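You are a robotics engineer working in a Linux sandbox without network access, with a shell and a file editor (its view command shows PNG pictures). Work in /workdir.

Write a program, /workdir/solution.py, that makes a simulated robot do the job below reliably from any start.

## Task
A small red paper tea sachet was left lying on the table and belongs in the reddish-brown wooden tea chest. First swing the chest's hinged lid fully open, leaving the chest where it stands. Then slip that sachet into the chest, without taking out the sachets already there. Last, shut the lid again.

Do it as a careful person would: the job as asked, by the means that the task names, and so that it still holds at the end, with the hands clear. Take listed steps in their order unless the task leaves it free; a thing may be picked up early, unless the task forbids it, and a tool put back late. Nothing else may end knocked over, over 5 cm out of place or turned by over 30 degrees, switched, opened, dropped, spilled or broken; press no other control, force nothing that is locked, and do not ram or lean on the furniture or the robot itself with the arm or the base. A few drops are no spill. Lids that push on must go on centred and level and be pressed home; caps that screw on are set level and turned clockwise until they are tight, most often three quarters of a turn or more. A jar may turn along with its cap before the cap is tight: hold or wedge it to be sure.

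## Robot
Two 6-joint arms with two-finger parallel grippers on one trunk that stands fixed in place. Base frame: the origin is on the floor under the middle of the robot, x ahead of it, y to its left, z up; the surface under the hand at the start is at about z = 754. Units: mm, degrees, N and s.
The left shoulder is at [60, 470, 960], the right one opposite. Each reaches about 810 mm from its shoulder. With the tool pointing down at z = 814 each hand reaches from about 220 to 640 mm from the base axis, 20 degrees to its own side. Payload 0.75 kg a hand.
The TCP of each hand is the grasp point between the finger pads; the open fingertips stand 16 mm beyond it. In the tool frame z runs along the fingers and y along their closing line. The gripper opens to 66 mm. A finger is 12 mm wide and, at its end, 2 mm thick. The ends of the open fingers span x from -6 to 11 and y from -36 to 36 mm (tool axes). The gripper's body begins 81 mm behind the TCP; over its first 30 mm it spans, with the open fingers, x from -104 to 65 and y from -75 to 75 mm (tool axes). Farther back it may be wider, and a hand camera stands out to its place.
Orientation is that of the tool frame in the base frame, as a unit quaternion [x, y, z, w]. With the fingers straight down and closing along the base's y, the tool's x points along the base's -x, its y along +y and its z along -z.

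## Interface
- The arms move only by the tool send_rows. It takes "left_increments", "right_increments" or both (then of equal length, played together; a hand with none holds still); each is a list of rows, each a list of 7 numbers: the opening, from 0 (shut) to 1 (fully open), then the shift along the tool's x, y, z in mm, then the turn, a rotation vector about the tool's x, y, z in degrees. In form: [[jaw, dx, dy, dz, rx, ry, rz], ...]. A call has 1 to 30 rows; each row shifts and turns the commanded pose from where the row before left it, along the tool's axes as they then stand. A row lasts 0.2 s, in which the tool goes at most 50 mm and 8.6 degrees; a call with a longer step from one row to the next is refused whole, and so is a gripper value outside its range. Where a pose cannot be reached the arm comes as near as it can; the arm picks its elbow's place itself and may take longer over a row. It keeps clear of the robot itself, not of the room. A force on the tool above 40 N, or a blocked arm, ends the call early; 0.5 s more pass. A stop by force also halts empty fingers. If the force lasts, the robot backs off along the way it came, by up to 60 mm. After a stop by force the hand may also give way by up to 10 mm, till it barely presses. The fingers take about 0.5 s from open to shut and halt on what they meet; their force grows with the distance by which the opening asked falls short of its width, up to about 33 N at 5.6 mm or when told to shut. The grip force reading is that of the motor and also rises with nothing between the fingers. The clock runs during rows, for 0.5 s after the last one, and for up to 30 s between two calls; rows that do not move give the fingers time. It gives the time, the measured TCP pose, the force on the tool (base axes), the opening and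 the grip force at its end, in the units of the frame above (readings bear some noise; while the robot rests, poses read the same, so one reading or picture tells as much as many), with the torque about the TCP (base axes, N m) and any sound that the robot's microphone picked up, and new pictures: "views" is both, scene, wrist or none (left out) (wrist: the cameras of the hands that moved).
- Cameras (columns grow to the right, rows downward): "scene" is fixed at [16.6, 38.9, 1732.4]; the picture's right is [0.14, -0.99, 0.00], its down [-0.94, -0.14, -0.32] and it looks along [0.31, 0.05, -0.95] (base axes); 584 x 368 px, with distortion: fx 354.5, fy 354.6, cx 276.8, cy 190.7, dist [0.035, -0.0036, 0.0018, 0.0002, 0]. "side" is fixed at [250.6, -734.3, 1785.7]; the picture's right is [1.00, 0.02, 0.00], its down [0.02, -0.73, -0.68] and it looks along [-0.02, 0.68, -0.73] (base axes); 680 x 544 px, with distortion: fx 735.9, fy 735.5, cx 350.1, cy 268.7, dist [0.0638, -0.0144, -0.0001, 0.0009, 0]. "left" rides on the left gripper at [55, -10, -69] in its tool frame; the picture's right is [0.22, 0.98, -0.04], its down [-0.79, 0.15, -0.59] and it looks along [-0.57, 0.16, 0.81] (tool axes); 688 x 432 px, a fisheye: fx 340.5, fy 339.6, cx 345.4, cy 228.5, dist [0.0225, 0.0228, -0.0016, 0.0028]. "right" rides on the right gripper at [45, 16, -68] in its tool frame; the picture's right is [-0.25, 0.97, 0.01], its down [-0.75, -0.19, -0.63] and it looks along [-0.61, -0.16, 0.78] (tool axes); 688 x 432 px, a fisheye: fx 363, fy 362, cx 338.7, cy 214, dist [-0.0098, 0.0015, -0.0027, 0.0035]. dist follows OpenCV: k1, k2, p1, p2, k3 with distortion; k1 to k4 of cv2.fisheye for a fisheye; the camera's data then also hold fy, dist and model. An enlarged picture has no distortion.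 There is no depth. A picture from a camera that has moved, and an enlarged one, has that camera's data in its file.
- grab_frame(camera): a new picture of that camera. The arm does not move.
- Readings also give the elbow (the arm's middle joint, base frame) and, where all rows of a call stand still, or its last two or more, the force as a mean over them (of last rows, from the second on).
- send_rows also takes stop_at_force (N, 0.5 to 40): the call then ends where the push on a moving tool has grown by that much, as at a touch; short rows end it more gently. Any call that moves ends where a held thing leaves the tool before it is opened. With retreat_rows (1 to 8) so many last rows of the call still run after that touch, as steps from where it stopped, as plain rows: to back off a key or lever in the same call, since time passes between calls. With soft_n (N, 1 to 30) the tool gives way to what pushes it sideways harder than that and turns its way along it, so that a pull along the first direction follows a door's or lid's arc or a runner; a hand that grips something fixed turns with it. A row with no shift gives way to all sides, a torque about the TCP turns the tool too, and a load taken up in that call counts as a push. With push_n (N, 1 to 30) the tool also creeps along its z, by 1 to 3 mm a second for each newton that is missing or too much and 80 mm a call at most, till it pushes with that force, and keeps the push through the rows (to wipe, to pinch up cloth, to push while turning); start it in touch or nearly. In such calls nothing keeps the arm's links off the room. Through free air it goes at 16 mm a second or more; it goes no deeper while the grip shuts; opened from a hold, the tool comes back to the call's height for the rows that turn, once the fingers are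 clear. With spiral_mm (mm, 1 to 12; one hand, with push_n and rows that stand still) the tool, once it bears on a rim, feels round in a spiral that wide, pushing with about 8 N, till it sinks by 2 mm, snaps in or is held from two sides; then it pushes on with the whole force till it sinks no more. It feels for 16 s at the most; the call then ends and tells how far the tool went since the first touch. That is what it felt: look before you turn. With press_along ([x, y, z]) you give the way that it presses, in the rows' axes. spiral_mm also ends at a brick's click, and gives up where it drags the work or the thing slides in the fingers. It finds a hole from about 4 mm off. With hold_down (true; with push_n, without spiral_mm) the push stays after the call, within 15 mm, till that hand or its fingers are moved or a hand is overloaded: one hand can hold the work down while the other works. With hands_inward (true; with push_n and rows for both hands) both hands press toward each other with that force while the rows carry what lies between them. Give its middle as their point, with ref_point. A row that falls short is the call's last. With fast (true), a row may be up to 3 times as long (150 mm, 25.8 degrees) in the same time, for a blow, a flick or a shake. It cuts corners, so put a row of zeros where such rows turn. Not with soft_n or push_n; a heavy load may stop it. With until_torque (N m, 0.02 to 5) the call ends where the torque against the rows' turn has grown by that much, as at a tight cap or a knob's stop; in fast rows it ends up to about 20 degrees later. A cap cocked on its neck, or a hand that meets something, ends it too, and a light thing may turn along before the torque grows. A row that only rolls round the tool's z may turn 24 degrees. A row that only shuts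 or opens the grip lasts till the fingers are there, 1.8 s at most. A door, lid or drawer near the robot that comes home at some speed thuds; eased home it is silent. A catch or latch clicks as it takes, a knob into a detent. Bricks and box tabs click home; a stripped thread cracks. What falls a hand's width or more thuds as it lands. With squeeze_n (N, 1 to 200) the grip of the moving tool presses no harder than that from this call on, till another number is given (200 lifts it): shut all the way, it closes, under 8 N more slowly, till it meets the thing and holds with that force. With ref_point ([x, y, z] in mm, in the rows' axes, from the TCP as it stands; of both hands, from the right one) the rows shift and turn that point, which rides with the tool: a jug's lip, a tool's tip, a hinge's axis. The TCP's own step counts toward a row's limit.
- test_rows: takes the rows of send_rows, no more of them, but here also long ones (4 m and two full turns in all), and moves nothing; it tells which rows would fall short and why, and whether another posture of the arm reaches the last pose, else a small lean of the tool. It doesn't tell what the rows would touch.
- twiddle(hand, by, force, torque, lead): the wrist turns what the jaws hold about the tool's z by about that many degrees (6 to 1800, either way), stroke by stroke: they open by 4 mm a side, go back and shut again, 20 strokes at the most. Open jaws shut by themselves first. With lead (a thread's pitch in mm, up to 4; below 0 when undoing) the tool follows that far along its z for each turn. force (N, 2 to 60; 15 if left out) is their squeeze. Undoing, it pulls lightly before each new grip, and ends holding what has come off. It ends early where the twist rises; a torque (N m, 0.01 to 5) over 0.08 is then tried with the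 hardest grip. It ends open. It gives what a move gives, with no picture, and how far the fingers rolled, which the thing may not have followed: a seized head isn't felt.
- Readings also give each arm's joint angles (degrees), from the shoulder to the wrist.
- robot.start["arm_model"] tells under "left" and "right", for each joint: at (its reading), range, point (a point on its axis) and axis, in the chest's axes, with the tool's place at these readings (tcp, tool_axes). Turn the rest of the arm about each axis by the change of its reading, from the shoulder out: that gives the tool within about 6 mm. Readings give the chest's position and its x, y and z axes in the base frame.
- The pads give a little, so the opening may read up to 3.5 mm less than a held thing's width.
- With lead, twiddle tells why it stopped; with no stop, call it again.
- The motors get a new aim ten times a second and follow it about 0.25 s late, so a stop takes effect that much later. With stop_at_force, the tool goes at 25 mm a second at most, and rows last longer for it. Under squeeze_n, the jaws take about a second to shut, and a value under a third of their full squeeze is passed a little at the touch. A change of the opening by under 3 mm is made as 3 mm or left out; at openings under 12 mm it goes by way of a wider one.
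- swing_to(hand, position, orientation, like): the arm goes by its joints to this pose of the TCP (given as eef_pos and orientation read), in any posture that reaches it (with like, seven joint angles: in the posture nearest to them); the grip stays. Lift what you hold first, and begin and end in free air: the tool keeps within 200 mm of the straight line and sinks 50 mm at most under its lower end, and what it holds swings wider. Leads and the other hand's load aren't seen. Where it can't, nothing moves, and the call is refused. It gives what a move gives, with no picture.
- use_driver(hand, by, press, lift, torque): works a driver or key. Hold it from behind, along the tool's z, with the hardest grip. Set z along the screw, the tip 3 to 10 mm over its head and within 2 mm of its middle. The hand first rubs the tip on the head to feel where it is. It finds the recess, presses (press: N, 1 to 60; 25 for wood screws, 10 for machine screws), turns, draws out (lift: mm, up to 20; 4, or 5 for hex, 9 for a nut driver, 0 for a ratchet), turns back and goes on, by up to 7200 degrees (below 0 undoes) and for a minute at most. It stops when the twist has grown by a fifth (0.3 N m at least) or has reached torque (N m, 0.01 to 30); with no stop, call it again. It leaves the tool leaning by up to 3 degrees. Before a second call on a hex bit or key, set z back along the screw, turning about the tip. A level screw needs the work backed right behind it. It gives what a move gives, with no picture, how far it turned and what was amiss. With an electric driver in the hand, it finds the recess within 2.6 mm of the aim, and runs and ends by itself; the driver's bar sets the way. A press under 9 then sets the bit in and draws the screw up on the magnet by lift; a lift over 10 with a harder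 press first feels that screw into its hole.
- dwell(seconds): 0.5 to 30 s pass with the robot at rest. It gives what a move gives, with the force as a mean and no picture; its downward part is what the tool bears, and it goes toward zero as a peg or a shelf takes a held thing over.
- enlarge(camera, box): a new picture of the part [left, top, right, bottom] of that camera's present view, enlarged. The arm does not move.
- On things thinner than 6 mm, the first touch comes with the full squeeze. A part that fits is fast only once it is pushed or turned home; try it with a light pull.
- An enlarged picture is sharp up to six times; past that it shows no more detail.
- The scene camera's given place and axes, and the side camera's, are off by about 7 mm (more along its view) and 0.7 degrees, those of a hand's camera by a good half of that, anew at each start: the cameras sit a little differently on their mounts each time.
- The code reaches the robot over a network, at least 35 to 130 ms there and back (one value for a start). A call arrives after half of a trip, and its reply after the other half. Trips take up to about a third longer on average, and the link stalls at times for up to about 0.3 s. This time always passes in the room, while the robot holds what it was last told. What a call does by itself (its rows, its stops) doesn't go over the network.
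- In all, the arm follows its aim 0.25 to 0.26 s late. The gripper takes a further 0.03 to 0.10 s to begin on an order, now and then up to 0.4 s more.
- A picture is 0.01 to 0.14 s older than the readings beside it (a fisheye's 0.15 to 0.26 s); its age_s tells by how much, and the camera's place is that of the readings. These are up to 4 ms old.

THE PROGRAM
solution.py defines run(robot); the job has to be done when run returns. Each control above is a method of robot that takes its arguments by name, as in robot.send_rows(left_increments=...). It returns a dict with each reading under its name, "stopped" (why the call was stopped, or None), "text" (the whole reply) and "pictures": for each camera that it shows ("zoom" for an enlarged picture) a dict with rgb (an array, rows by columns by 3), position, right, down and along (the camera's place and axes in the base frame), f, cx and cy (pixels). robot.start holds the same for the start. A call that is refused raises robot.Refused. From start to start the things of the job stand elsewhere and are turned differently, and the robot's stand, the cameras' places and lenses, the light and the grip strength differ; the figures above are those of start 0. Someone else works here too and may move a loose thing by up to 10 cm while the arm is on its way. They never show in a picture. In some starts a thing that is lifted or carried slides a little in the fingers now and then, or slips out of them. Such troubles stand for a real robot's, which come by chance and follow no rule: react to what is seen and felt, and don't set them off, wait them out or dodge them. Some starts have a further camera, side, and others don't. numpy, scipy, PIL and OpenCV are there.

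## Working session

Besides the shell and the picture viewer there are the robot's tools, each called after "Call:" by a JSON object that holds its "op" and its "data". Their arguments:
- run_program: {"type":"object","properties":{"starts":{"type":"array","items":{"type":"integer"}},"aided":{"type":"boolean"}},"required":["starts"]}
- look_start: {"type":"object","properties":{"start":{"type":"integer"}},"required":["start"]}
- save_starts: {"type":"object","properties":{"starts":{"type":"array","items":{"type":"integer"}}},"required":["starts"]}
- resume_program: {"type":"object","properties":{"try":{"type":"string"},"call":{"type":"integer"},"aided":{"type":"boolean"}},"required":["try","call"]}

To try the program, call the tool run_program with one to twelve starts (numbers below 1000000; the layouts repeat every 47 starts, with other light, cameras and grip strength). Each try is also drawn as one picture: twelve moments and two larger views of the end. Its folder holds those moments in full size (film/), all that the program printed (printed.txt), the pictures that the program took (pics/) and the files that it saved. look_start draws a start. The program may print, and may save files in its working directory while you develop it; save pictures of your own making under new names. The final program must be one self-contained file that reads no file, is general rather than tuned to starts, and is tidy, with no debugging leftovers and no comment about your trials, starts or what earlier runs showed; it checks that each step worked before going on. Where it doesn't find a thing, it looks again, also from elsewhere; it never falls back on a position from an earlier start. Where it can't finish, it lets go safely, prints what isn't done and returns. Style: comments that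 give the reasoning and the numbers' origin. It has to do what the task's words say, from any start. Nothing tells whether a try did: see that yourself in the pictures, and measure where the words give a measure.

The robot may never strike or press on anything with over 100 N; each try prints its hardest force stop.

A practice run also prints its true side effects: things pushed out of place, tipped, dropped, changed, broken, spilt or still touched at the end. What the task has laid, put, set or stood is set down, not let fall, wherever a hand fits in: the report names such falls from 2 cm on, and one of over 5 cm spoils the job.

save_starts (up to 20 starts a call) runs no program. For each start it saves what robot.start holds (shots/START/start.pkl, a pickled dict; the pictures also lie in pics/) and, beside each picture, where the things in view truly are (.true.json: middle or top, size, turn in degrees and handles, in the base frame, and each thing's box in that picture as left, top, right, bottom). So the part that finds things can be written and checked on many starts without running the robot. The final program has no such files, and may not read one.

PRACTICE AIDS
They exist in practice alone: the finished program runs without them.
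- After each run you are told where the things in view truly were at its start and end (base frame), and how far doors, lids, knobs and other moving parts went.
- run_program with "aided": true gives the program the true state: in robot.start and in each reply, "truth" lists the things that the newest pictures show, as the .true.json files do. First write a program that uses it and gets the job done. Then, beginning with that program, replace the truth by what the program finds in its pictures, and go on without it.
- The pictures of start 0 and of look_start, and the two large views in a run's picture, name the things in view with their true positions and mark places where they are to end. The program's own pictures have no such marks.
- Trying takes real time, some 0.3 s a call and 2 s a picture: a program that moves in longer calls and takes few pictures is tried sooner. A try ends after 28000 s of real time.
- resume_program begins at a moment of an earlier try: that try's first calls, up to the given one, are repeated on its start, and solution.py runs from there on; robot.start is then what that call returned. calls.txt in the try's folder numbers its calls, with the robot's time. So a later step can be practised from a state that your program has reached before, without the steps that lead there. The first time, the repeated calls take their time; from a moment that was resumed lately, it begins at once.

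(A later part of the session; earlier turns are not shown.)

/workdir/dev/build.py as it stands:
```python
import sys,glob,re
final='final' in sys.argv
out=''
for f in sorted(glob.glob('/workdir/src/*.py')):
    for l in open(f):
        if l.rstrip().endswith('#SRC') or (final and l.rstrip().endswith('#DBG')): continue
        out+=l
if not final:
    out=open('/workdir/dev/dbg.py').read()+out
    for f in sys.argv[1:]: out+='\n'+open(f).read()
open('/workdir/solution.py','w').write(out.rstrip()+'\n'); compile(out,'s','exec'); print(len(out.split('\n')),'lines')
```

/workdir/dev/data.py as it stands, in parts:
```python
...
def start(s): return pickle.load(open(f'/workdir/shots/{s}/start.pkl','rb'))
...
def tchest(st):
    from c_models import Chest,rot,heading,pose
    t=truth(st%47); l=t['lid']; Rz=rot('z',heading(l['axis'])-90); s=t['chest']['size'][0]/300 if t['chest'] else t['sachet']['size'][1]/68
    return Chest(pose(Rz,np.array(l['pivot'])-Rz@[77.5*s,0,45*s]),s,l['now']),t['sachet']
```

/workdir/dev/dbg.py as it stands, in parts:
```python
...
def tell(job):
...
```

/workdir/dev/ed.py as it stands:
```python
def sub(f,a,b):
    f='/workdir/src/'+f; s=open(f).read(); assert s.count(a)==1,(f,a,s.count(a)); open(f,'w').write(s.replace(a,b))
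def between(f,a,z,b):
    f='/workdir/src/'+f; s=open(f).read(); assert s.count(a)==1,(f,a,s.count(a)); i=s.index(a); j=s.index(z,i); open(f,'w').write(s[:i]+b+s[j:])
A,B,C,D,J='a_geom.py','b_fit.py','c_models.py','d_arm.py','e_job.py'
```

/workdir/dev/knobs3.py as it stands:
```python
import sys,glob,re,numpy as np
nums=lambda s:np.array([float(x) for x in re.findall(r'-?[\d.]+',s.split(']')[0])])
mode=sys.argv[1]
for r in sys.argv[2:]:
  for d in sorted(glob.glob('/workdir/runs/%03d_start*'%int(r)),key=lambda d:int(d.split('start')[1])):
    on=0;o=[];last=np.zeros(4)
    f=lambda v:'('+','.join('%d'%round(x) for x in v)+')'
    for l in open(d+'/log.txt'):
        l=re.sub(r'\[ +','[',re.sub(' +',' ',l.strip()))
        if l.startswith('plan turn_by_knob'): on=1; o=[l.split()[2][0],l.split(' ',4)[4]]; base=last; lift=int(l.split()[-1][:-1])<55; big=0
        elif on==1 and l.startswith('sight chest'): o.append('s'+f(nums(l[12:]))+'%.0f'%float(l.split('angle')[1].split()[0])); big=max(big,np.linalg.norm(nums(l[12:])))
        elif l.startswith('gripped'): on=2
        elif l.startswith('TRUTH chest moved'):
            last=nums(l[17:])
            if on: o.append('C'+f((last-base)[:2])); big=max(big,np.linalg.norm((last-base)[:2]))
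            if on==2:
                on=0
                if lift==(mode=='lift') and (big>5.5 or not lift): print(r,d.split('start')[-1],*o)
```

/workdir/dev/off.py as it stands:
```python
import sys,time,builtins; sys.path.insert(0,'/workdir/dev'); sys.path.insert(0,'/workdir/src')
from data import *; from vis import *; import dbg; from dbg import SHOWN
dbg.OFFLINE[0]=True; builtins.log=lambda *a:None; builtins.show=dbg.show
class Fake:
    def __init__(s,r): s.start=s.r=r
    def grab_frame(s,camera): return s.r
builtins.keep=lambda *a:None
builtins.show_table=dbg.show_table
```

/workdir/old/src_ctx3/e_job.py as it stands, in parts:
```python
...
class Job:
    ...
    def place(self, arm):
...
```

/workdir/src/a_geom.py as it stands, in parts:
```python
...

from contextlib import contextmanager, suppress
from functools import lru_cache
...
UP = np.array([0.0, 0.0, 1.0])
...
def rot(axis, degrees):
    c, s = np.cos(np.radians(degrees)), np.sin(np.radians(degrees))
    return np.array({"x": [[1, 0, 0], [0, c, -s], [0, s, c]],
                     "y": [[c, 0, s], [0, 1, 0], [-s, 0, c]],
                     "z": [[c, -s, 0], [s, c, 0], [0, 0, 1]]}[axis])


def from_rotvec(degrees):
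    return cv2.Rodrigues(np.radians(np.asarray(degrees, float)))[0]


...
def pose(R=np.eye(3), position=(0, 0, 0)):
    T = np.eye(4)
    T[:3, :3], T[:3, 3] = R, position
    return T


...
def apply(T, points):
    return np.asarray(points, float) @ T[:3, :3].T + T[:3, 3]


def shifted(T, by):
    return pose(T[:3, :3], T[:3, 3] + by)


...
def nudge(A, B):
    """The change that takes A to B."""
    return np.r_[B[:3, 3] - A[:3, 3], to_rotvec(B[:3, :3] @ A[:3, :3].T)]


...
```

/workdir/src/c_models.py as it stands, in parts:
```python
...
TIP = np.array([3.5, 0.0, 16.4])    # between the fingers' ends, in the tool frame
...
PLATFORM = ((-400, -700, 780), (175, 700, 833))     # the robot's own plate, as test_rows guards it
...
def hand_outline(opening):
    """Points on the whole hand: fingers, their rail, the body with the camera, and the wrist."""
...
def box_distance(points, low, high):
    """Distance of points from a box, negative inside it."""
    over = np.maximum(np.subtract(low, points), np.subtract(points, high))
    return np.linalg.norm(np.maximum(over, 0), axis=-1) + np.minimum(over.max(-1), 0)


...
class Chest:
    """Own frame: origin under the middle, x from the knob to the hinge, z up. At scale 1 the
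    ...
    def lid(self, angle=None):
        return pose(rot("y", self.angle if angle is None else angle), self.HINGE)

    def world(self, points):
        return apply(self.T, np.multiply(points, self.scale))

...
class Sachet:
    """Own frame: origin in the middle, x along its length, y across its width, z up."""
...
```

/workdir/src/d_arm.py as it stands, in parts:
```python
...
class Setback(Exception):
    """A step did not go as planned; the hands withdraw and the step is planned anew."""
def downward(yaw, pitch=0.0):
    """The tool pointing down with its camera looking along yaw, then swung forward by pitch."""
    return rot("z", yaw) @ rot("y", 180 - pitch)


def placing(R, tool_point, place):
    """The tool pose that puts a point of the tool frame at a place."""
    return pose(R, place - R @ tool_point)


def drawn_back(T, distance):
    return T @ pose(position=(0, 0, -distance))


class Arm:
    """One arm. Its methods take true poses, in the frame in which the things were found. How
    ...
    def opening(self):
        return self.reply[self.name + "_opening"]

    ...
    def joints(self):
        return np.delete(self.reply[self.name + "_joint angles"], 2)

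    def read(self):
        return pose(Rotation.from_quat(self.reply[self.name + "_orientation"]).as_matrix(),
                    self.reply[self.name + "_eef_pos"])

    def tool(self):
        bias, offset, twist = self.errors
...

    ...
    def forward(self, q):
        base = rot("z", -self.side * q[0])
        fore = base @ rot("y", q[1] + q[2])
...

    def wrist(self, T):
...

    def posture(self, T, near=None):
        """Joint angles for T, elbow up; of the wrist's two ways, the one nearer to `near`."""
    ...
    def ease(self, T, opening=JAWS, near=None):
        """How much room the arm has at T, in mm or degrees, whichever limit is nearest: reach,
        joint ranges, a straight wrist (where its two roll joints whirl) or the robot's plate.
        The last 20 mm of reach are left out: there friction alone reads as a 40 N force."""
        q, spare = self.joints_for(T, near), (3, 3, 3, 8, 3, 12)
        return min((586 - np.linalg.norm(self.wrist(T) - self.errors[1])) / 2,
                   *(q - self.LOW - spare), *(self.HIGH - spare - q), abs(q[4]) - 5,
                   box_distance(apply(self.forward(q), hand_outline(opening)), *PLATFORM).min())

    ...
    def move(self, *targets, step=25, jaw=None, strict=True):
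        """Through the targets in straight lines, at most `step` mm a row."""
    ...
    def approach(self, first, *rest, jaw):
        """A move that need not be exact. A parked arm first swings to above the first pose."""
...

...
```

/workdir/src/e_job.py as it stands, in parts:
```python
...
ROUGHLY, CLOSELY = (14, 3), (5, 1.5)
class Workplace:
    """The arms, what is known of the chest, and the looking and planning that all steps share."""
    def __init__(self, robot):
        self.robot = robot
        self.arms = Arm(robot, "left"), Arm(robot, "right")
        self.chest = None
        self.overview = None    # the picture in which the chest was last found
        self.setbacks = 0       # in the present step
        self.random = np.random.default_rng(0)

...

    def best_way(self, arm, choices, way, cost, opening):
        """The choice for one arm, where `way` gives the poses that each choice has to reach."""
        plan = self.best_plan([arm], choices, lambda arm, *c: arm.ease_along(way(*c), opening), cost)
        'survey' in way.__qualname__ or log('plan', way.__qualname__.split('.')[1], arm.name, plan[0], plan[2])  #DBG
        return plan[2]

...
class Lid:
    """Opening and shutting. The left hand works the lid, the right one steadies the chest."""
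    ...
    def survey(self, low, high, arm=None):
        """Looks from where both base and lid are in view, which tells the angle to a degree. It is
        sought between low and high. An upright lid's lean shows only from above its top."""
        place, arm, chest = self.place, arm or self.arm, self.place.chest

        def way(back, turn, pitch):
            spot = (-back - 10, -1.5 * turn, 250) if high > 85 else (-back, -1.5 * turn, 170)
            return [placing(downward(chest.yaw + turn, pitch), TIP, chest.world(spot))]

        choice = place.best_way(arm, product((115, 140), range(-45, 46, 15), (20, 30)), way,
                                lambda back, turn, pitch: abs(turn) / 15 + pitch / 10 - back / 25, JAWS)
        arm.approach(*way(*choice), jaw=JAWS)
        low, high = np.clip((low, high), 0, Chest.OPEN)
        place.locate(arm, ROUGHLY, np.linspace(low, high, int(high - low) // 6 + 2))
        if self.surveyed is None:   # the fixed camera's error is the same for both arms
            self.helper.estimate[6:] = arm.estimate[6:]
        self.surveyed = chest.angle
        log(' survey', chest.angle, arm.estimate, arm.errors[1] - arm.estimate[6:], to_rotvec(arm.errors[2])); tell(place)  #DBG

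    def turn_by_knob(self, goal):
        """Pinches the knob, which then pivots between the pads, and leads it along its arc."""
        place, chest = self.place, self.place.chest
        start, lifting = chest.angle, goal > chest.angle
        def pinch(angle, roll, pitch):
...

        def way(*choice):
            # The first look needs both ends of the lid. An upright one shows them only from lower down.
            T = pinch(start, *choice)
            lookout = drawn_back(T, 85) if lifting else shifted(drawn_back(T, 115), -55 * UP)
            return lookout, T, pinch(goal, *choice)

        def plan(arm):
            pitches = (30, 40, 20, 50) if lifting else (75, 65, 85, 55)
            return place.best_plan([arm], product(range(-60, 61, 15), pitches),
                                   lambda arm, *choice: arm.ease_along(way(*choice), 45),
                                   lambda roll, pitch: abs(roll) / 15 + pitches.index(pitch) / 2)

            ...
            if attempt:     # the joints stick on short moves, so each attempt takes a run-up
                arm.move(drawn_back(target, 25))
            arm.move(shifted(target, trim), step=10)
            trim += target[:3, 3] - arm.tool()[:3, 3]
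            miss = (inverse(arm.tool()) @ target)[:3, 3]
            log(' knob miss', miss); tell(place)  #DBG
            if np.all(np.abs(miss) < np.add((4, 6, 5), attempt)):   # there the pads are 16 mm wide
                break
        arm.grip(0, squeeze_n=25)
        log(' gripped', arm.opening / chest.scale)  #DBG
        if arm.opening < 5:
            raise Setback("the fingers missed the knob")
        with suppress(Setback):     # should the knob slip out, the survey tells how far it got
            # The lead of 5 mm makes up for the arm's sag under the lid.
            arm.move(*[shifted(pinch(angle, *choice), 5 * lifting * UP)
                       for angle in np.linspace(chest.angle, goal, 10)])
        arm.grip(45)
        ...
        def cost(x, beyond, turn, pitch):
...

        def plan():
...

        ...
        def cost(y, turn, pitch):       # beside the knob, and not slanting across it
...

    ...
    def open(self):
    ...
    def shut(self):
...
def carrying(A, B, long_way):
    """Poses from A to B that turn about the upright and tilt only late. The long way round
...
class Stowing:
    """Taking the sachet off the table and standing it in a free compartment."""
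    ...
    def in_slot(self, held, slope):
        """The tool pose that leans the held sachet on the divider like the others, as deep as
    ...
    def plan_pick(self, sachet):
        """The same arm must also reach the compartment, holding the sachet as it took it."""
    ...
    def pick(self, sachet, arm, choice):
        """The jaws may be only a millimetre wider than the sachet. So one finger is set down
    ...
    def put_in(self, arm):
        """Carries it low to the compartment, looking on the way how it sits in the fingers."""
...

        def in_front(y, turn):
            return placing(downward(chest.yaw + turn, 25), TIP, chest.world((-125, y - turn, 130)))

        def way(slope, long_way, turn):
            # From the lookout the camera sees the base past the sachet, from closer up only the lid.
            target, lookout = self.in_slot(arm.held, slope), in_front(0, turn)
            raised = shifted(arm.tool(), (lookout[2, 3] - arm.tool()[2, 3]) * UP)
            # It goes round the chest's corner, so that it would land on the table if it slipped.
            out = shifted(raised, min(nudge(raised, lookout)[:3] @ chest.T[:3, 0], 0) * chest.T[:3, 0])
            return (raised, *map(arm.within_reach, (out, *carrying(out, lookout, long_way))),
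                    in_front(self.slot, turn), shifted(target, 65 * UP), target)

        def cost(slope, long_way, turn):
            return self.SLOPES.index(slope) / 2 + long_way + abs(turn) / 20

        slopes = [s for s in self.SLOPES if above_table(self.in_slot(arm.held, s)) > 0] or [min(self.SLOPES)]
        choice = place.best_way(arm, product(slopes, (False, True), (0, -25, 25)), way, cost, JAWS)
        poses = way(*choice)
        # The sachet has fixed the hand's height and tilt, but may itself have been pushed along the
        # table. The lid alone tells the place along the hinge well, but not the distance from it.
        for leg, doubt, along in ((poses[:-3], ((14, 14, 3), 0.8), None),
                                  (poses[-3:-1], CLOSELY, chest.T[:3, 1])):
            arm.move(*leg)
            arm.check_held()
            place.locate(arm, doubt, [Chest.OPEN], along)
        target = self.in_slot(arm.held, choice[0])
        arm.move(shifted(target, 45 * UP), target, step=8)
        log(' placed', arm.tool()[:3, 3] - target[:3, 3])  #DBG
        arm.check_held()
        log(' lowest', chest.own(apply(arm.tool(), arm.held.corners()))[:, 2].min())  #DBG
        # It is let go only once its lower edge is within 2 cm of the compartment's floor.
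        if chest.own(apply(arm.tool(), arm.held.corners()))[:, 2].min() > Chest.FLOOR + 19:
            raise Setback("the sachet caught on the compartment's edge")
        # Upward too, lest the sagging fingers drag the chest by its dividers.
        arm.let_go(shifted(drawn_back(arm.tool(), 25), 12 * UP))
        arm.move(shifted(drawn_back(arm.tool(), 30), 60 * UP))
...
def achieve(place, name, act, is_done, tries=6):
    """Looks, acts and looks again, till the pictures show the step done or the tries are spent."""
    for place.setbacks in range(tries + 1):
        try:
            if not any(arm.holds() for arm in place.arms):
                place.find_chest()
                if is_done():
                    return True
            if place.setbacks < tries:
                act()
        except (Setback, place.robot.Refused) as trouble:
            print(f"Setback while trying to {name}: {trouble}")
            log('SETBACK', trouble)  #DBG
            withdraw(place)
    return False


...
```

```bash
cd /workdir && dev/sm 29 | cut -c1-330 | sed 's/SC9[123] //g'; grep -A40 " stowed.*[1-9][0-9]" runs/029_start106/log.txt | grep -v "fit[0-9]\|move r\|swing r" | cut -c1-230 | tr -s ' ' | sed -n 14,26p; grep "plan turn\|STOP" runs/029_start106/log.txt | cut -c1-150; python3 dev/knobs3.py close 29; python3 dev/knobs3.py lift 29; grep -B3 -A1 STOP runs/029_start21/log.txt | cut -c1-200
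```

```text
12: SC14 <17> k g13 <43> <77> <92> pick:r22 a0.1 H84 H85 H87 H49 low12 in27/0 <92> k g11 <42> <0> SC5 | sh 0.67 0.91 l.83 r.84 t 186 [11. -7. 0. -0.6] lid -0.0 sachet [537.0, -74.0, 787.0] -98.0 35 65.0
21: SC16 <15> <15> k g13 <44> <77> <92> pick:r17 a-0.4 H96 H83 STOP(stopped in row 11 (right hand): the held thing left the) !!stopped in row 11 (right hand): the held thing left the tool; !! in21/3 <92> k g11 <46> <0> SC2 | sh 0.56 0.92 l.81 r.82 t 193 [5. 3. 0. -0.5] lid -0.0 sachet [593.0, -78.0, 786.0] -6
22: SC7 <13> k g13 <47> <75> <92> pick:r21 a-0.8 H89 H78 H82 !!the hand camera does not show the chest where it was!! H82 H87 H69 low10 in28/2 <92> k g13 <47> <0> SC7 | sh 0.47 0.91 l.88 r.76 r.73 r.79 t 205 [2. 0. 0. -1.8] lid -0.0 sachet [513.0, 22.0, 772.0] 102.0 35 59.0
43: SC4 <8> k g13 <46> <77> <92> pick:r16 a-0.3 H98 H86 H89 H76 low9 in27/1 <92> k g11 STOP(stopped in row 10 (left hand): the held thing left the ) <37> <8> SC6 <10> <0> SC1 | sh 0.68 0.91 l.78 l.73 l.74 l.73 t 211 [3. 6. 0. 1.3] lid -0.0 sachet [578.0, -49.0, 786.0] -72.0 35 63.0
56: SC13 <15> k g13 <47> <76> <92> pick:r5 slid pick:r10 a0.0 H76 H84 H85 H42 low10 in23/2 <92> k g13 <45> <0> SC0 | sh 0.66 0.8 l.86 r.81 t 213 [-2. 1. 0. 1.1] lid -0.0 sachet [579.0, -59.0, 774.0] 105.0 35 62.0
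59: SC19 <17> k g13 <46> <76> <92> pick:r17 !!the sachet is no longer where it was!! pick:r7 a-0.5 H91 H85 H83 H45 low11 in27/2 <92> STOP(row 8: the arm can't take that pose from this posture; short by 13.0) STOP(row 4: joint 4, 6 at its end (1 is at the shoulder); short by 22.0) !!the arm fell short!! S
68: SC13 <15> <15> k g13 <46> <78> <92> pick:r17 !!the sachet is no longer where it was!! pick:r26 slid pick:r28 a-0.5 H95 H88 H90 H51 low12 in23/1 SC90 <92> k g11 <45> <0> SC1 | sh 0.65 0.01 l.89 r.85 t 246 [0. -1. 0. 0.] lid -0.0 sachet [589.0, -86.0, 786.0] -65.0 35 62.0
79: SC4 <0> k g13 <48> <77> <92> pick:l32 a-0.1 H89 H81 H76 H84 low10 in25/1 <92> k g11 <43> <0> SC4 | sh 0.62 0.89 l.83 r.87 t 186 [3. -3. 0. -1.1] lid -0.0 sachet [445.0, 134.0, 778.0] 94.0 35 56.0
83: SC15 <16> k g13 <47> <78> <92> pick:l27 a-0.1 H94 H87 H83 H72 low12 in33/2 <92> k g11 STOP(stopped in row 10 (left hand): the held thing left the ) <43> <0> SC3 | sh 0.68 0.9 l.8 l.8 r.79 r.79 t 189 [2. -3. 0. -0.6] lid -0.0 sachet [433.0, 175.0, 778.0] -82.0 35 59.0
106: SC19(0.68) SC19(0.55) SC1(0.09) <17> k g12 <45> <77> <92> sa:scene(0.81) pick:r22 a-0.1 H89 H76 H78 H50 low12 in39/1 <92> STOP(row 8: the arm can't take that pose from this posture; short by 5.0) STOP(row 4: joint 4, 6 at its end (1 is at the shoulder); short by 10.0) !!the arm fell short!! <92> STO
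 held [ 0.1 4.7 10.9] [1.8, 3.8, 11.0]
 TRUTH chest moved [ 6. -2. 0. 0.6] lid 92.0 sachet [539.0, -72.0, 788.0] -97.0 38 65.0
plan turn_by_knob left 3.68 (30, 85)
STOP None ['clock: 146.7', "left hand out of reach, approached as far as the arm can: row 8 (row 8: the arm can't take that pose from this posture; short by 5.0 mm and 2.0 degrees)", "left joints allow a turn about the tool's z of
 move l 146.7 [604.2 103.5 937.5] err [-59.6 -5.3 32.3] [-5. 23.7 -3.4] F [-1.4, -0.8, 2.0] op 44.9 q [ 40. 24. 94. -80. 7. 87.]
 sight chest [1.6 2.4 0.6] [-0.3 0.4 0.2] angle 92.0 share 0.73
STOP None ['clock: 149.8', 'left hand out of reach, approached as far as the arm can: row 4 (row 4: joint 4, 6 at its end (1 is at the shoulder); short by 10.0 mm and 3.0 degrees)', "left joints allow a turn about the tool's z of:
 let go
 TRUTH chest moved [ 6. -3. 0. 0.6] lid 92.0 sachet [535.0, -73.0, 788.0] -97.0 37 65.0
SETBACK the arm fell short
 move l 156.5 [ 554. 119.6 1004.9] err [ 1.2 -0.8 -0.9] [-0.1 -0.7 0.3] F [13.0, -10.5, -6.2] op 44.9 q [ 36. 22. 102. -176. 22. 176.]
 move l 157.3 [ 555.2 118.8 1040. ] err [-0.1 1.4 0.4] [-0.4 -0.4 -0.4] F [1.8, 0.1, -9.6] op 44.9 q [ 36. 18. 100. -173. 16. 173.]
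 swing l 161.5 [ 269.8 439.8 1084.3] [ 3.8 -0.3 -4.5] [ 8. -26. 112. -0. 96. 9.] None
plan turn_by_knob left 20.94 (0, 50)
plan turn_by_knob left 3.68 (30, 85)
STOP None ['clock: 146.7', "left hand out of reach, approached as far as the arm can: row 8 (row 8: the arm can't take that pose from this posture; sh
STOP None ['clock: 149.8', 'left hand out of reach, approached as far as the arm can: row 4 (row 4: joint 4, 6 at its end (1 is at the shoulder); shor
plan turn_by_knob left 3.2 (30, 85)
STOP None ['clock: 182.4', "left hand out of reach, approached as far as the arm can: row 8 (row 8: the arm can't take that pose from this posture; sh
STOP None ['clock: 185.4', 'left hand out of reach, approached as far as the arm can: row 4 (row 4: joint 4, 6 at its end (1 is at the shoulder); shor
plan turn_by_knob left 3.66 (30, 85)
STOP None ['clock: 218.5', "left hand out of reach, approached as far as the arm can: row 8 (row 8: the arm can't take that pose from this posture; sh
STOP None ['clock: 221.6', 'left hand out of reach, approached as far as the arm can: row 4 (row 4: joint 4, 6 at its end (1 is at the shoulder); shor
plan turn_by_knob left 3.19 (30, 85)
STOP None ['clock: 255.0', "left hand out of reach, approached as far as the arm can: row 8 (row 8: the arm can't take that pose from this posture; sh
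STOP None ['clock: 258.1', 'left hand out of reach, approached as far as the arm can: row 4 (row 4: joint 4, 6 at its end (1 is at the shoulder); shor
plan turn_by_knob left 5.67 (30, 85)
STOP None ['clock: 290.6', "left hand out of reach, approached as far as the arm can: row 8 (row 8: the arm can't take that pose from this posture; sh
STOP None ['clock: 292.9', "left hand out of reach, approached as far as the arm can: row 1 (row 1: the arm can't take that pose from this posture; sh
plan turn_by_knob left 4.14 (30, 85)
STOP None ['clock: 324.9', "left hand out of reach, approached as far as the arm can: row 8 (row 8: the arm can't take that pose from this posture; sh
STOP None ['clock: 327.8', 'left hand out of reach, approached as far as the arm can: row 4 (row 4: joint 4, 6 at its end (1 is at the shoulder); shor
29 12 l (15, 85) s(2,4,-6)92 s(-1,-1,0)92 C(0,0) C(0,0)
29 21 l (45, 75) s(-5,1,-2)92 s(-1,0,-1)92 C(0,0) C(-2,1)
29 22 l (0, 75) s(-7,-4,-2)92 s(-1,0,0)92 C(0,0) C(0,0)
29 43 l (30, 75) s(-1,1,0)92 s(-3,5,-2)92 C(0,0) C(1,0)
29 56 l (30, 75) s(-4,1,-3)92 s(-1,-3,-1)92 C(0,0) C(-4,2)
29 59 l (15, 85) s(2,-3,0)92 s(0,2,0)92 C(0,0) C(0,0)
29 68 l (30, 85) s(1,0,-2)92 s(0,-3,0)92 C(1,0) C(-2,1)
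29 79 l (0, 65) s(-4,2,-3)92 s(-1,1,-1)92 C(0,0) C(2,-2)
29 83 l (0, 65) s(-1,3,-3)92 s(-1,-1,0)92 C(0,-1) C(1,-1)
29 12 l (0, 50) s(-7,1,-1)18 s(2,0,-1)17 C(1,-1) C(10,-1)
29 21 r (0, 50) s(-6,2,-1)15 C(0,0) s(-5,-4,1)15 s(0,2,0)15 C(0,1) C(4,4)
29 43 l (-45, 30) s(6,2,2)8 s(1,0,0)8 C(0,0) C(1,5)
29 68 r (0, 50) s(3,6,1)15 C(0,0) s(-5,-4,0)15 s(-2,1,-2)15 C(1,1) C(3,2)
29 106 l (0, 50) s(-5,2,1)17 s(1,-1,-4)16 C(0,0) C(6,0)
   TRUTH chest moved [ 7.   3.   0.  -0.5] lid 92.0 sachet [469.0, -16.0, 892.0] -65.0 25 62.0
   [fit15]
  sight chest [0.2 0.1 1.5] [-0.8  0.5 -0.2] angle 92.0 share 0.67
STOP stopped in row 11 (right hand): the held thing left the tool; the commanded pose is now the measured one ['clock: 123.3', "right joints allow a turn about the tool's z of: [100.0, -250.0]", 'stop
SETBACK stopped in row 11 (right hand): the held thing left the tool; the commanded pose is now the measured one
```

```bash
cd /workdir/dev && head -32 ../src/a_geom.py && python3 - <<'E'
from ed import *
sub(D,"abs(q[4]) - 5,","2 * (abs(q[4]) - 8),")
between(J,'''        self.setbacks = 0 ''','''    def best_way(''','''        self.chosen = set()     # the plans of the present attempt
        self.failed = Counter()     # how often each plan was part of an attempt that failed

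    def best_plan(self, arms, choices, room, cost):
        """Of all arms and choices, the one that best weighs room against cost: (room, arm, choice).
        A lack of room outweighs any cost; more than 15 mm or degrees of it gains nothing. One
        failure may be chance and counts little against a plan, but each further one counts more."""
        def worth(plan):
            return (10 * min(plan[0], 0) + min(plan[0], 6) + min(plan[0], 15) / 3
                    - cost(*plan[2]) - 1.5 * self.failed[plan[1:]] ** 2)

        best = max(((room(arm, *choice), arm, choice) for choice in choices for arm in arms), key=worth)
        self.chosen.add(best[1:])
        return best

''')
sub(J,'''    for place.setbacks in range(tries + 1):
        try:''','''    place.chosen.clear()
    for attempt in range(tries + 1):
        try:''')
sub(J,'''            if place.setbacks < tries:
                act()''','''            if attempt < tries:
                place.failed.update(place.chosen)
                place.chosen.clear()
                act()''')
sub(A,"from contextlib","from collections import Counter\nfrom contextlib")
between(J,'''        def in_front(y, turn):''','''        def cost(slope, long_way, turn):''','''        def way(slope, long_way, turn):
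            # From the lookout the camera sees the base past the sachet, from closer up only the lid.
            lookout = placing(downward(chest.yaw + turn, 25), TIP, chest.world((-125, -turn, 130)))
            raised = shifted(arm.tool(), (lookout[2, 3] - arm.tool()[2, 3]) * UP)
            # It goes round the chest's corner and halts only where it would land flat on the table
            # if it slipped. At 55 mm above its place, its lower edge clears the front wall by 15.
            out = shifted(raised, min(nudge(raised, lookout)[:3] @ chest.T[:3, 0], 0) * chest.T[:3, 0])
            target = self.in_slot(arm.held, slope)
            over = shifted(target, 55 * UP)
            return (raised, *map(arm.within_reach, (out, *carrying(out, lookout, long_way))),
                    shifted(over, -110 * chest.T[:3, 0]), over, target)

''')
sub(J,"(poses[-3:-1], CLOSELY,","(poses[-3:-2], CLOSELY,")
sub(J,'''        target = self.in_slot(arm.held, choice[0])
        arm.move(shifted(target, 45 * UP), target, step=8)
''','''        over, target = way(*choice)[-2:]
        arm.move(over)
        arm.move(target, step=8)
''')
E
cat > t_mc.py <<'E'
# kinematic Monte Carlo of the whole job with the real planner; sights are stubbed
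from off import *; import e_job; from e_job import *
o=[]; builtins.tell=lambda j:0
def lg(*a):
    if a[0].startswith('plan'):
        a=(a[0][5:],)+a[1:] if len(a[0])>4 else a[1:]
        if a[2]<0: o.append(f'{a[0]}:{a[1][0]}{a[2]:.0f}{a[3]}'.replace(' ',''))
builtins.log=lg
class Kin:
    class Refused(Exception): pass
    def __init__(s,st): s.start=dict(start(st)); s.r=dict(s.start)
    def put(s,a,T,q):
        s.r=dict(s.r); s.r.update({a.name+'_eef_pos':T[:3,3],a.name+'_orientation':Rotation.from_matrix(T[:3,:3]).as_quat(),a.name+'_joint angles':np.insert(q,2,0),'stopped':None,'text':''})
    def check(s,a,T,q,q0,op):
        f=sys._getframe(2)
        while f.f_code.co_name in('_send','move','approach','grip','swing','let_go'): f=f.f_back
        w=f.f_code.co_name+':'+a.name[0]
        if np.linalg.norm(a.wrist(T))>602: bad.add(w+':reach')
        elif abs(q[4])<6 and abs(q[3]-q0[3])>15: bad.add(w+':sing')
        elif (q<a.LOW).any() or (q>a.HIGH).any() or abs(q-q0).max()>180: bad.add(w+':lim%d'%(1+np.argmax(np.maximum(a.LOW-q,q-a.HIGH))))
        elif box_distance(apply(T,hand_outline(op)),*PLATFORM).min()<-3: bad.add(w+':plate')
    def send_rows(s,left_increments=None,right_increments=None,**k):
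        a=s.arms[left_increments is None]; T=s.T[a.name]; q=a.joints
        for r in left_increments or right_increments:
            T=T@pose(from_rotvec(r[4:]),r[1:4]); q0,q=q,a.posture(T,q); s.check(a,T,q,q0,r[0]*66)
        s.T[a.name]=T; s.put(a,T,q); s.r[a.name+'_opening']=r[0]*66 or {8:60,25:12}.get(k.get('squeeze_n'),a.opening if not k else 0)
        return s.r
    def swing_to(s,hand,position,orientation,like):
        a=s.arms[hand=='right']; T=pose(Rotation.from_quat(orientation).as_matrix(),position); q=np.delete(like,2)
        s.check(a,T,q,q,66); s.T[hand]=T; s.put(a,T,q); return s.r
Arm._leading=lambda s,q:s.forward(q); Arm.check_held=lambda s:None
def loc(self,arm,doubt=None,angles=None,along=None):
    if angles is not None and np.ptp(angles)>0: self.chest.angle=nxt.pop(0)
Workplace.locate=loc
def cd(arm,sachet,hover,T,jaw): arm.approach(hover,T,jaw=jaw); return 0
Stowing.come_down=staticmethod(cd)
for seed in range(int(sys.argv[1]),int(sys.argv[2]),2):
    rng=np.random.default_rng(seed); st=seed%47 if len(sys.argv)<4 else int(rng.choice(sys.argv[3:]))
    rb=Kin(st); p=Workplace(rb); rb.arms=p.arms; rb.T={a.name:a.read() for a in p.arms}
    c,ts=tchest(st); c.T[2,3]=750; d=np.r_[rng.normal(0,10,2),0]
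    p.chest=Chest(pose(rot('z',c.yaw+rng.normal(0,3)),c.T[:3,3]+d),c.scale,c.angle); o.clear(); bad=set()
    for a in p.arms: a.estimate=np.r_[rng.normal(0,1,6)*(.5,.5,1,2,2,2),0,0,rng.normal(0,5)]
    L,S=Lid(p),Stowing(p); S.slot=-109; nxt=[p.chest.angle,rng.uniform(42,50),76,92,92,rng.uniform(40,55),0]
    park=lambda:[a.park() for a in p.arms]
    m=rng.random()<.5
    sa=Sachet(pose(rot('z',ts['yaw']+90+m*rng.uniform(-90,90)),np.r_[ts['centre'][:2]+m*rng.uniform(-70,70,2),752.5]+d),p.chest.scale)
    try:
        park(); L.open(); park()
        room,arm,ch=S.plan_pick(sa)
        if room>=6: S.pick(sa,arm,ch); S.put_in(arm)
        park(); L.shut(); park()
    except Setback as e: o.append(str(e))
    if o or bad: print(seed,st,*o,*sorted(bad),flush=True)
E
time (python3 t_mc.py 0 94 > /tmp/a.txt & python3 t_mc.py 1 94; wait; cat /tmp/a.txt)
```

```text
"""Opens the tea chest, stands the stray red sachet in a free compartment, and shuts the lid.

Chest and sachet are found by fitting wire models to the edges in a fixed camera's picture. The
arms' readings are off by more than the knob is wide, so before each contact the same models are
fitted in the hand camera's picture, which tells where the hand really is against the thing.

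1. The lid is lifted halfway by its knob, then pushed to its stop while the other hand holds the
   chest down.
2. The sachet is slid clear if a hand would not fit round it, taken across its width, and let go
   low in the compartment.
3. The lid is pulled halfway down by its knob and eased shut from above.

Each step is checked in new pictures. After a setback (a thing moved, a miss, a slip) the hands
withdraw, and the step is planned anew from what is then seen.
"""

from contextlib import contextmanager, suppress
from functools import lru_cache
from itertools import product

import cv2
import numpy as np
from scipy.spatial import cKDTree
from scipy.spatial.transform import Rotation

# ------------------------------------------------------------------ geometry
# Poses are 4 x 4 matrices; lengths are in mm and angles in degrees.

UP = np.array([0.0, 0.0, 1.0])


def unit(v):
35 35 put_in:l-2(58,False,0)
73 26 hold_chest:r:sing
8 8 turn_by_knob:l:lim4 turn_by_knob:l:lim6
16 16 put_in:r-1(44,False,0)
26 26 put_in:r-0(51,True,0)
86 39 put_in:l-2(58,False,0)
90 43 turn_by_knob:l-3(-45,30)
real	1m57.848s
user	3m52.909s
sys	0m0.210s
```

```bash
cd /workdir/dev && sed -i "s/if a\[2\]<0: o.append/if a[2]<(4 if a[0][:4] in('turn','hold','push') else 0): o.append/" t_mc.py && time (python3 t_mc.py 1000 1200 8 12 21 25 26 9 43 17 13 > /tmp/a.txt & python3 t_mc.py 1001 1200 8 12 21 25 26 9 43 17 13 > /tmp/b.txt; wait; cat /tmp/a.txt /tmp/b.txt | sort -k2n > /tmp/c.txt; grep ":sing\|:lim\|:reach\|:plate" /tmp/c.txt; wc -l /tmp/c.txt; awk '$2==12' /tmp/c.txt | head -12); python3 t_mc.py 8 9; python3 t_mc.py 73 74
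```

```text
1051 8 hold_chest:r-4(-68,0,50,65) hold_chest:r-4(-68,0,50,65) hold_chest:r-4(-68,0,50,65) hold_chest:r-4(-68,0,50,65) hold_chest:r:lim2
1192 8 hold_chest:r-0(-68,12,60,60) hold_chest:r-0(-68,12,60,60) hold_chest:r-0(-68,12,60,60) hold_chest:r-0(-68,12,60,60) turn_by_knob:l:lim4 turn_by_knob:l:lim6
1114 12 turn_by_knob:l:lim4 turn_by_knob:l:lim6
1041 17 hold_chest:r:sing
1008 25 hold_chest:r:sing
1019 25 hold_chest:r:sing
1030 25 push_shut:l-147(-30,45,65) park:l:lim4 push_shut:l:lim4 survey:l:lim4 turn_by_knob:l:lim6
1032 25 hold_chest:r:sing
1037 25 hold_chest:r:sing
1063 25 hold_chest:r:sing
1161 25 hold_chest:r:sing park:r:sing
1167 25 park:r:sing
1178 25 hold_chest:r:sing
1179 25 push_shut:l-148(-30,30,65) park:l:lim4 push_shut:l:lim4 survey:l:lim4 survey:l:sing turn_by_knob:l:lim4 turn_by_knob:l:lim6 turn_by_knob:l:sing
1038 26 hold_chest:r:sing park:r:sing
1055 26 hold_chest:r:sing
1076 26 hold_chest:r:sing
1083 26 hold_chest:r:sing
1087 26 park:r:sing
1096 26 park:r:sing
1098 26 hold_chest:r:sing
1144 26 hold_chest:r:lim6 hold_chest:r:sing
1175 26 hold_chest:r:lim4 hold_chest:r:sing
1056 43 turn_by_knob:l2(-60,30) turn_by_knob:l:lim6
1086 43 turn_by_knob:l0(-60,20) turn_by_knob:l:lim6 turn_by_knob:l:sing
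77 /tmp/c.txt
1047 12 turn_by_knob:l3(15,85)
1084 12 turn_by_knob:l3(15,85)
1099 12 turn_by_knob:l4(15,85)
1114 12 turn_by_knob:l:lim4 turn_by_knob:l:lim6
1146 12 turn_by_knob:l3(15,85) push_shut:l4(30,-15,65)
1154 12 turn_by_knob:l2(15,85)
1173 12 turn_by_knob:l-4(15,85) push_shut:l-5(30,-15,65)
8 8 hold_chest:r2(-58,12,70,55) hold_chest:r2(-58,12,70,55) hold_chest:r2(-58,12,70,55) hold_chest:r2(-58,12,70,55) turn_by_knob:l:lim4 turn_by_knob:l:lim6
73 26 hold_chest:r:sing
real	4m9.915s
user	8m10.028s
sys	0m0.220s
```

```bash
cd /workdir && for f in runs/02[0-9]_start*/log.txt; do awk -v f=$f '/^plan/{p=$2} /^STOP None/{match($0,/\(row [0-9]+: [^)]*\)?[^)]*\)/); s=substr($0,RSTART,RLENGTH); getline; sub(/.*q /,"",$0); if(n++<2) print f,p,s,$0}' $f; done | sed 's/runs.//; s/.log.txt//; s/(1 is at the shoulder)//' | tr -s ' ' | cut -c1-190; grep -h -A3 "plan hold_chest" runs/022_start2[56]/log.txt runs/027_start64/log.txt | grep "swing\|move" | sed 's/err.*q/q/' | tr -s ' ' | cut -c1-120 | head -20
```

```text
022_start9 turn_by_knob (row 10: joint 6 at its end ; short by 3.0 mm and 2.0 degrees) SETBACK the arm fell short
022_start9 turn_by_knob (row 10: joint 6 at its end ; short by 4.0 mm and 1.0 degrees) SETBACK the arm fell short
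026_start150 put_in (row 20: joint 6 at its end ; short by 3.0 mm and 3.0 degrees) SETBACK the arm fell short
026_start150 put_in (row 3: joint 6 at its end ; short by 4.0 mm and 6.0 degrees) SETBACK the arm fell short
029_start106 turn_by_knob (row 8: the arm can't take that pose from this posture; short by 5.0 mm and 2.0 degrees) [ 40. 24. 94. -80. 7. 87.]
029_start106 turn_by_knob (row 4: joint 4, 6 at its end ; short by 10.0 mm and 3.0 degrees) [ 18. 8. 112. 74. 37. -98.]
029_start59 turn_by_knob (row 8: the arm can't take that pose from this posture; short by 13.0 mm and 6.0 degrees) [ 41. 22. 96. -77. 8. 84.]
029_start59 turn_by_knob (row 4: joint 4, 6 at its end ; short by 22.0 mm and 6.0 degrees) [ 20. 6. 114. 74. 33. -96.]
 swing r 34.0 [ 263.8 -206.2 1041.7] [ 2.9 0.6 -5.8] [ 60. -34. 147. -76. 14. 82.] None
 move r 36.9 [404. -16.7 880. ] q [ 57. 29. 109. -155. 25. 162.]
 move r 40.5 [443.7 23.3 829.4] q [ 57. 44. 86. -98. 20. 112.]
 swing r 155.4 [ 280.4 -219.8 1038. ] [ 2.1 -0.1 -6.3] [ 55. -34. 147. -72. 12. 77.] None
 move r 158.4 [405.9 -22.4 880.5] q [ 54. 30. 110. -160. 26. 166.]
 move r 161.8 [445.4 17.9 829.9] q [ 56. 44. 86. -100. 20. 113.]
 swing r 35.1 [ 340.3 -124.9 1034.1] [ 1.7 -1.9 -1.1] [ 50. -11. 130. -14. -4. 13.] None
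 move r 37.5 [419.3 -27.4 879.5] q [ 50. 29. 112. -2. -26. 1.]
 move r 40.9 [453. 15.3 829.1] q [ 51. 43. 95. -0. -25. -2.]
 swing r 140.5 [ 346.1 -120. 1045.9] [ 0.7 -0.7 -1.1] [ 52. -10. 129. 24. -5. -25.] None
 move r 142.8 [419.1 -27.2 879.5] q [ 52. 30. 110. 3. -27. -5.]
 move r 146.4 [454. 14.5 829.2] q [ 51. 44. 95. 2. -27. -5.]
 swing r 34.0 [ 410.2 -21.6 1037.5] [ -1.9 -3.9 -10. ] [ 43. 16. 91. 50. 37. -66.] None
 move r 36.0 [419.3 30.3 890.2] q [ 47. 36. 88. 78. 25. -96.]
 move r 39.5 [430.4 78.2 830.8] q [ 51. 50. 74. 78. 22. -94.]
 swing r 133.1 [ 396.5 -16.8 1032.5] [ -1.7 -3.7 -10.4] [ 45. 15. 94. 49. 34. -63.] None
 move r 135.2 [416. 28. 890.1] q [ 49. 36. 90. 80. 22. -96.]
 move r 138.5 [428.4 75.5 830.7] q [ 51. 49. 76. 80. 20. -95.]
```

```bash
cd /workdir && grep -h "^ held" runs/02[0-9]_start*/log.txt | tr -d '[]' | awk '{printf "%d\n",$4+0.5}' | sort -n | uniq -c | tr -s ' \n' ' '; echo;  grep -h "^ held" runs/02[0-9]_start*/log.txt | tr -d '[]' | awk '{printf "%d\n",sqrt($2*$2+$3*$3)}' | sort -n | uniq -c | tr -s ' \n' ' '; cd dev; python3 - <<'E'
from ed import *
sub(J,'''            return lookout, T, pinch(goal, *choice)
''','''            return lookout, drawn_back(T, 65), T, pinch((start + goal) / 2, *choice), pinch(goal, *choice)
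''')
E
python3 t_mc.py 1000 1200 8 12 21 25 26 9 43 17 13 > /tmp/a.txt & python3 t_mc.py 1001 1200 8 12 21 25 26 9 43 17 13 > /tmp/b.txt; wait; cat /tmp/a.txt /tmp/b.txt | sort -k2n > /tmp/c.txt; echo; grep "l:sing\|:lim\|:reach\|:plate" /tmp/c.txt | sed 's/hold_chest:r-*[0-9]([^)]*) //g'; grep -o "[a-z_]*:[lr]-[0-9]*" /tmp/c.txt | sort | uniq -c | tr -s ' \n' ' '
```

```text
 5 10 15 11 46 12 21 13 33 14 28 15 10 16 2 17 1 18 
 11 3 75 4 55 5 17 6 3 7 
1051 8 hold_chest:r:lim2
1192 8 turn_by_knob:l:lim4 turn_by_knob:l:lim6
1114 12 turn_by_knob:l:lim4 turn_by_knob:l:lim6
1030 25 push_shut:l-147(-30,45,65) park:l:lim4 push_shut:l:lim4 survey:l:lim4 turn_by_knob:l:lim6
1179 25 push_shut:l-148(-30,30,65) park:l:lim4 push_shut:l:lim4 survey:l:lim4 survey:l:sing turn_by_knob:l:lim4 turn_by_knob:l:lim6 turn_by_knob:l:sing
1144 26 hold_chest:r:lim6 hold_chest:r:sing
1175 26 hold_chest:r:lim4 hold_chest:r:sing
1056 43 turn_by_knob:l3(-60,30) turn_by_knob:l:lim6
1077 43 turn_by_knob:l3(-60,20) turn_by_knob:l:lim6 turn_by_knob:l:sing
1086 43 turn_by_knob:l0(-60,20) turn_by_knob:l:lim6 turn_by_knob:l:sing
 20 hold_chest:r-0 4 hold_chest:r-1 4 hold_chest:r-3 4 hold_chest:r-4 1 push_shut:l-147 1 push_shut:l-148 1 push_shut:l-5 3 turn_by_knob:l-1 2 turn_by_knob:l-2 1 turn_by_knob:l-3 3 turn_by_knob:l-4 
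```

```bash
cd /workdir/dev; python3 - <<'E'
from ed import *
between(J,'''            T = pinch(start, *choice)
''','''        def plan(arm):''','''            arc = [pinch(angle, *choice) for angle in np.linspace(start, goal, 3)]
            lookout = drawn_back(arc[0], 85) if lifting else shifted(drawn_back(arc[0], 115), -55 * UP)
            return lookout, drawn_back(arc[0], 65), *arc, drawn_back(arc[-1], 30)

''')
sub(J,'''tell(place)  #DBG

    def let_chest_go''','''tell(place)  #DBG
        if not 5 < arm.tool()[2, 3] - pressing[2, 3] < 30:      # the rim keeps them some 13 mm short
            raise Setback("the helper's fingers did not come to rest on the rim")

    def let_chest_go''')
E
python3 t_mc.py 1000 1200 8 12 21 25 26 9 43 17 13 > /tmp/a.txt & python3 t_mc.py 1001 1200 8 12 21 25 26 9 43 17 13 > /tmp/b.txt; wait; cat /tmp/a.txt /tmp/b.txt | sort -k2n > /tmp/c.txt; echo; grep "l:sing\|:lim\|:reach\|:plate" /tmp/c.txt | sed 's/hold_chest:r-*[0-9]([^)]*) //g'; grep -o "[a-z_]*:[lr]-[0-9]*" /tmp/c.txt | sort | uniq -c | tr -s ' \n' ' '; cd ..; python3 dev/build.py
```

```text
1051 8 the helper's fingers did not come to rest on the rim hold_chest:r:lim2
1144 26 the helper's fingers did not come to rest on the rim hold_chest:r:lim6 hold_chest:r:sing
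1175 26 the helper's fingers did not come to rest on the rim hold_chest:r:lim4 hold_chest:r:sing
1056 43 turn_by_knob:l3(-60,30) the helper's fingers did not come to rest on the rim turn_by_knob:l:lim6
1077 43 turn_by_knob:l3(-60,20) the helper's fingers did not come to rest on the rim turn_by_knob:l:lim6 turn_by_knob:l:sing
1086 43 turn_by_knob:l0(-60,20) the helper's fingers did not come to rest on the rim turn_by_knob:l:lim6 turn_by_knob:l:sing
 10 hold_chest:r-0 2 hold_chest:r-1 2 hold_chest:r-3 2 hold_chest:r-4 3 turn_by_knob:l-1 2 turn_by_knob:l-2 1 turn_by_knob:l-3 2 turn_by_knob:l-4 1554 lines
```

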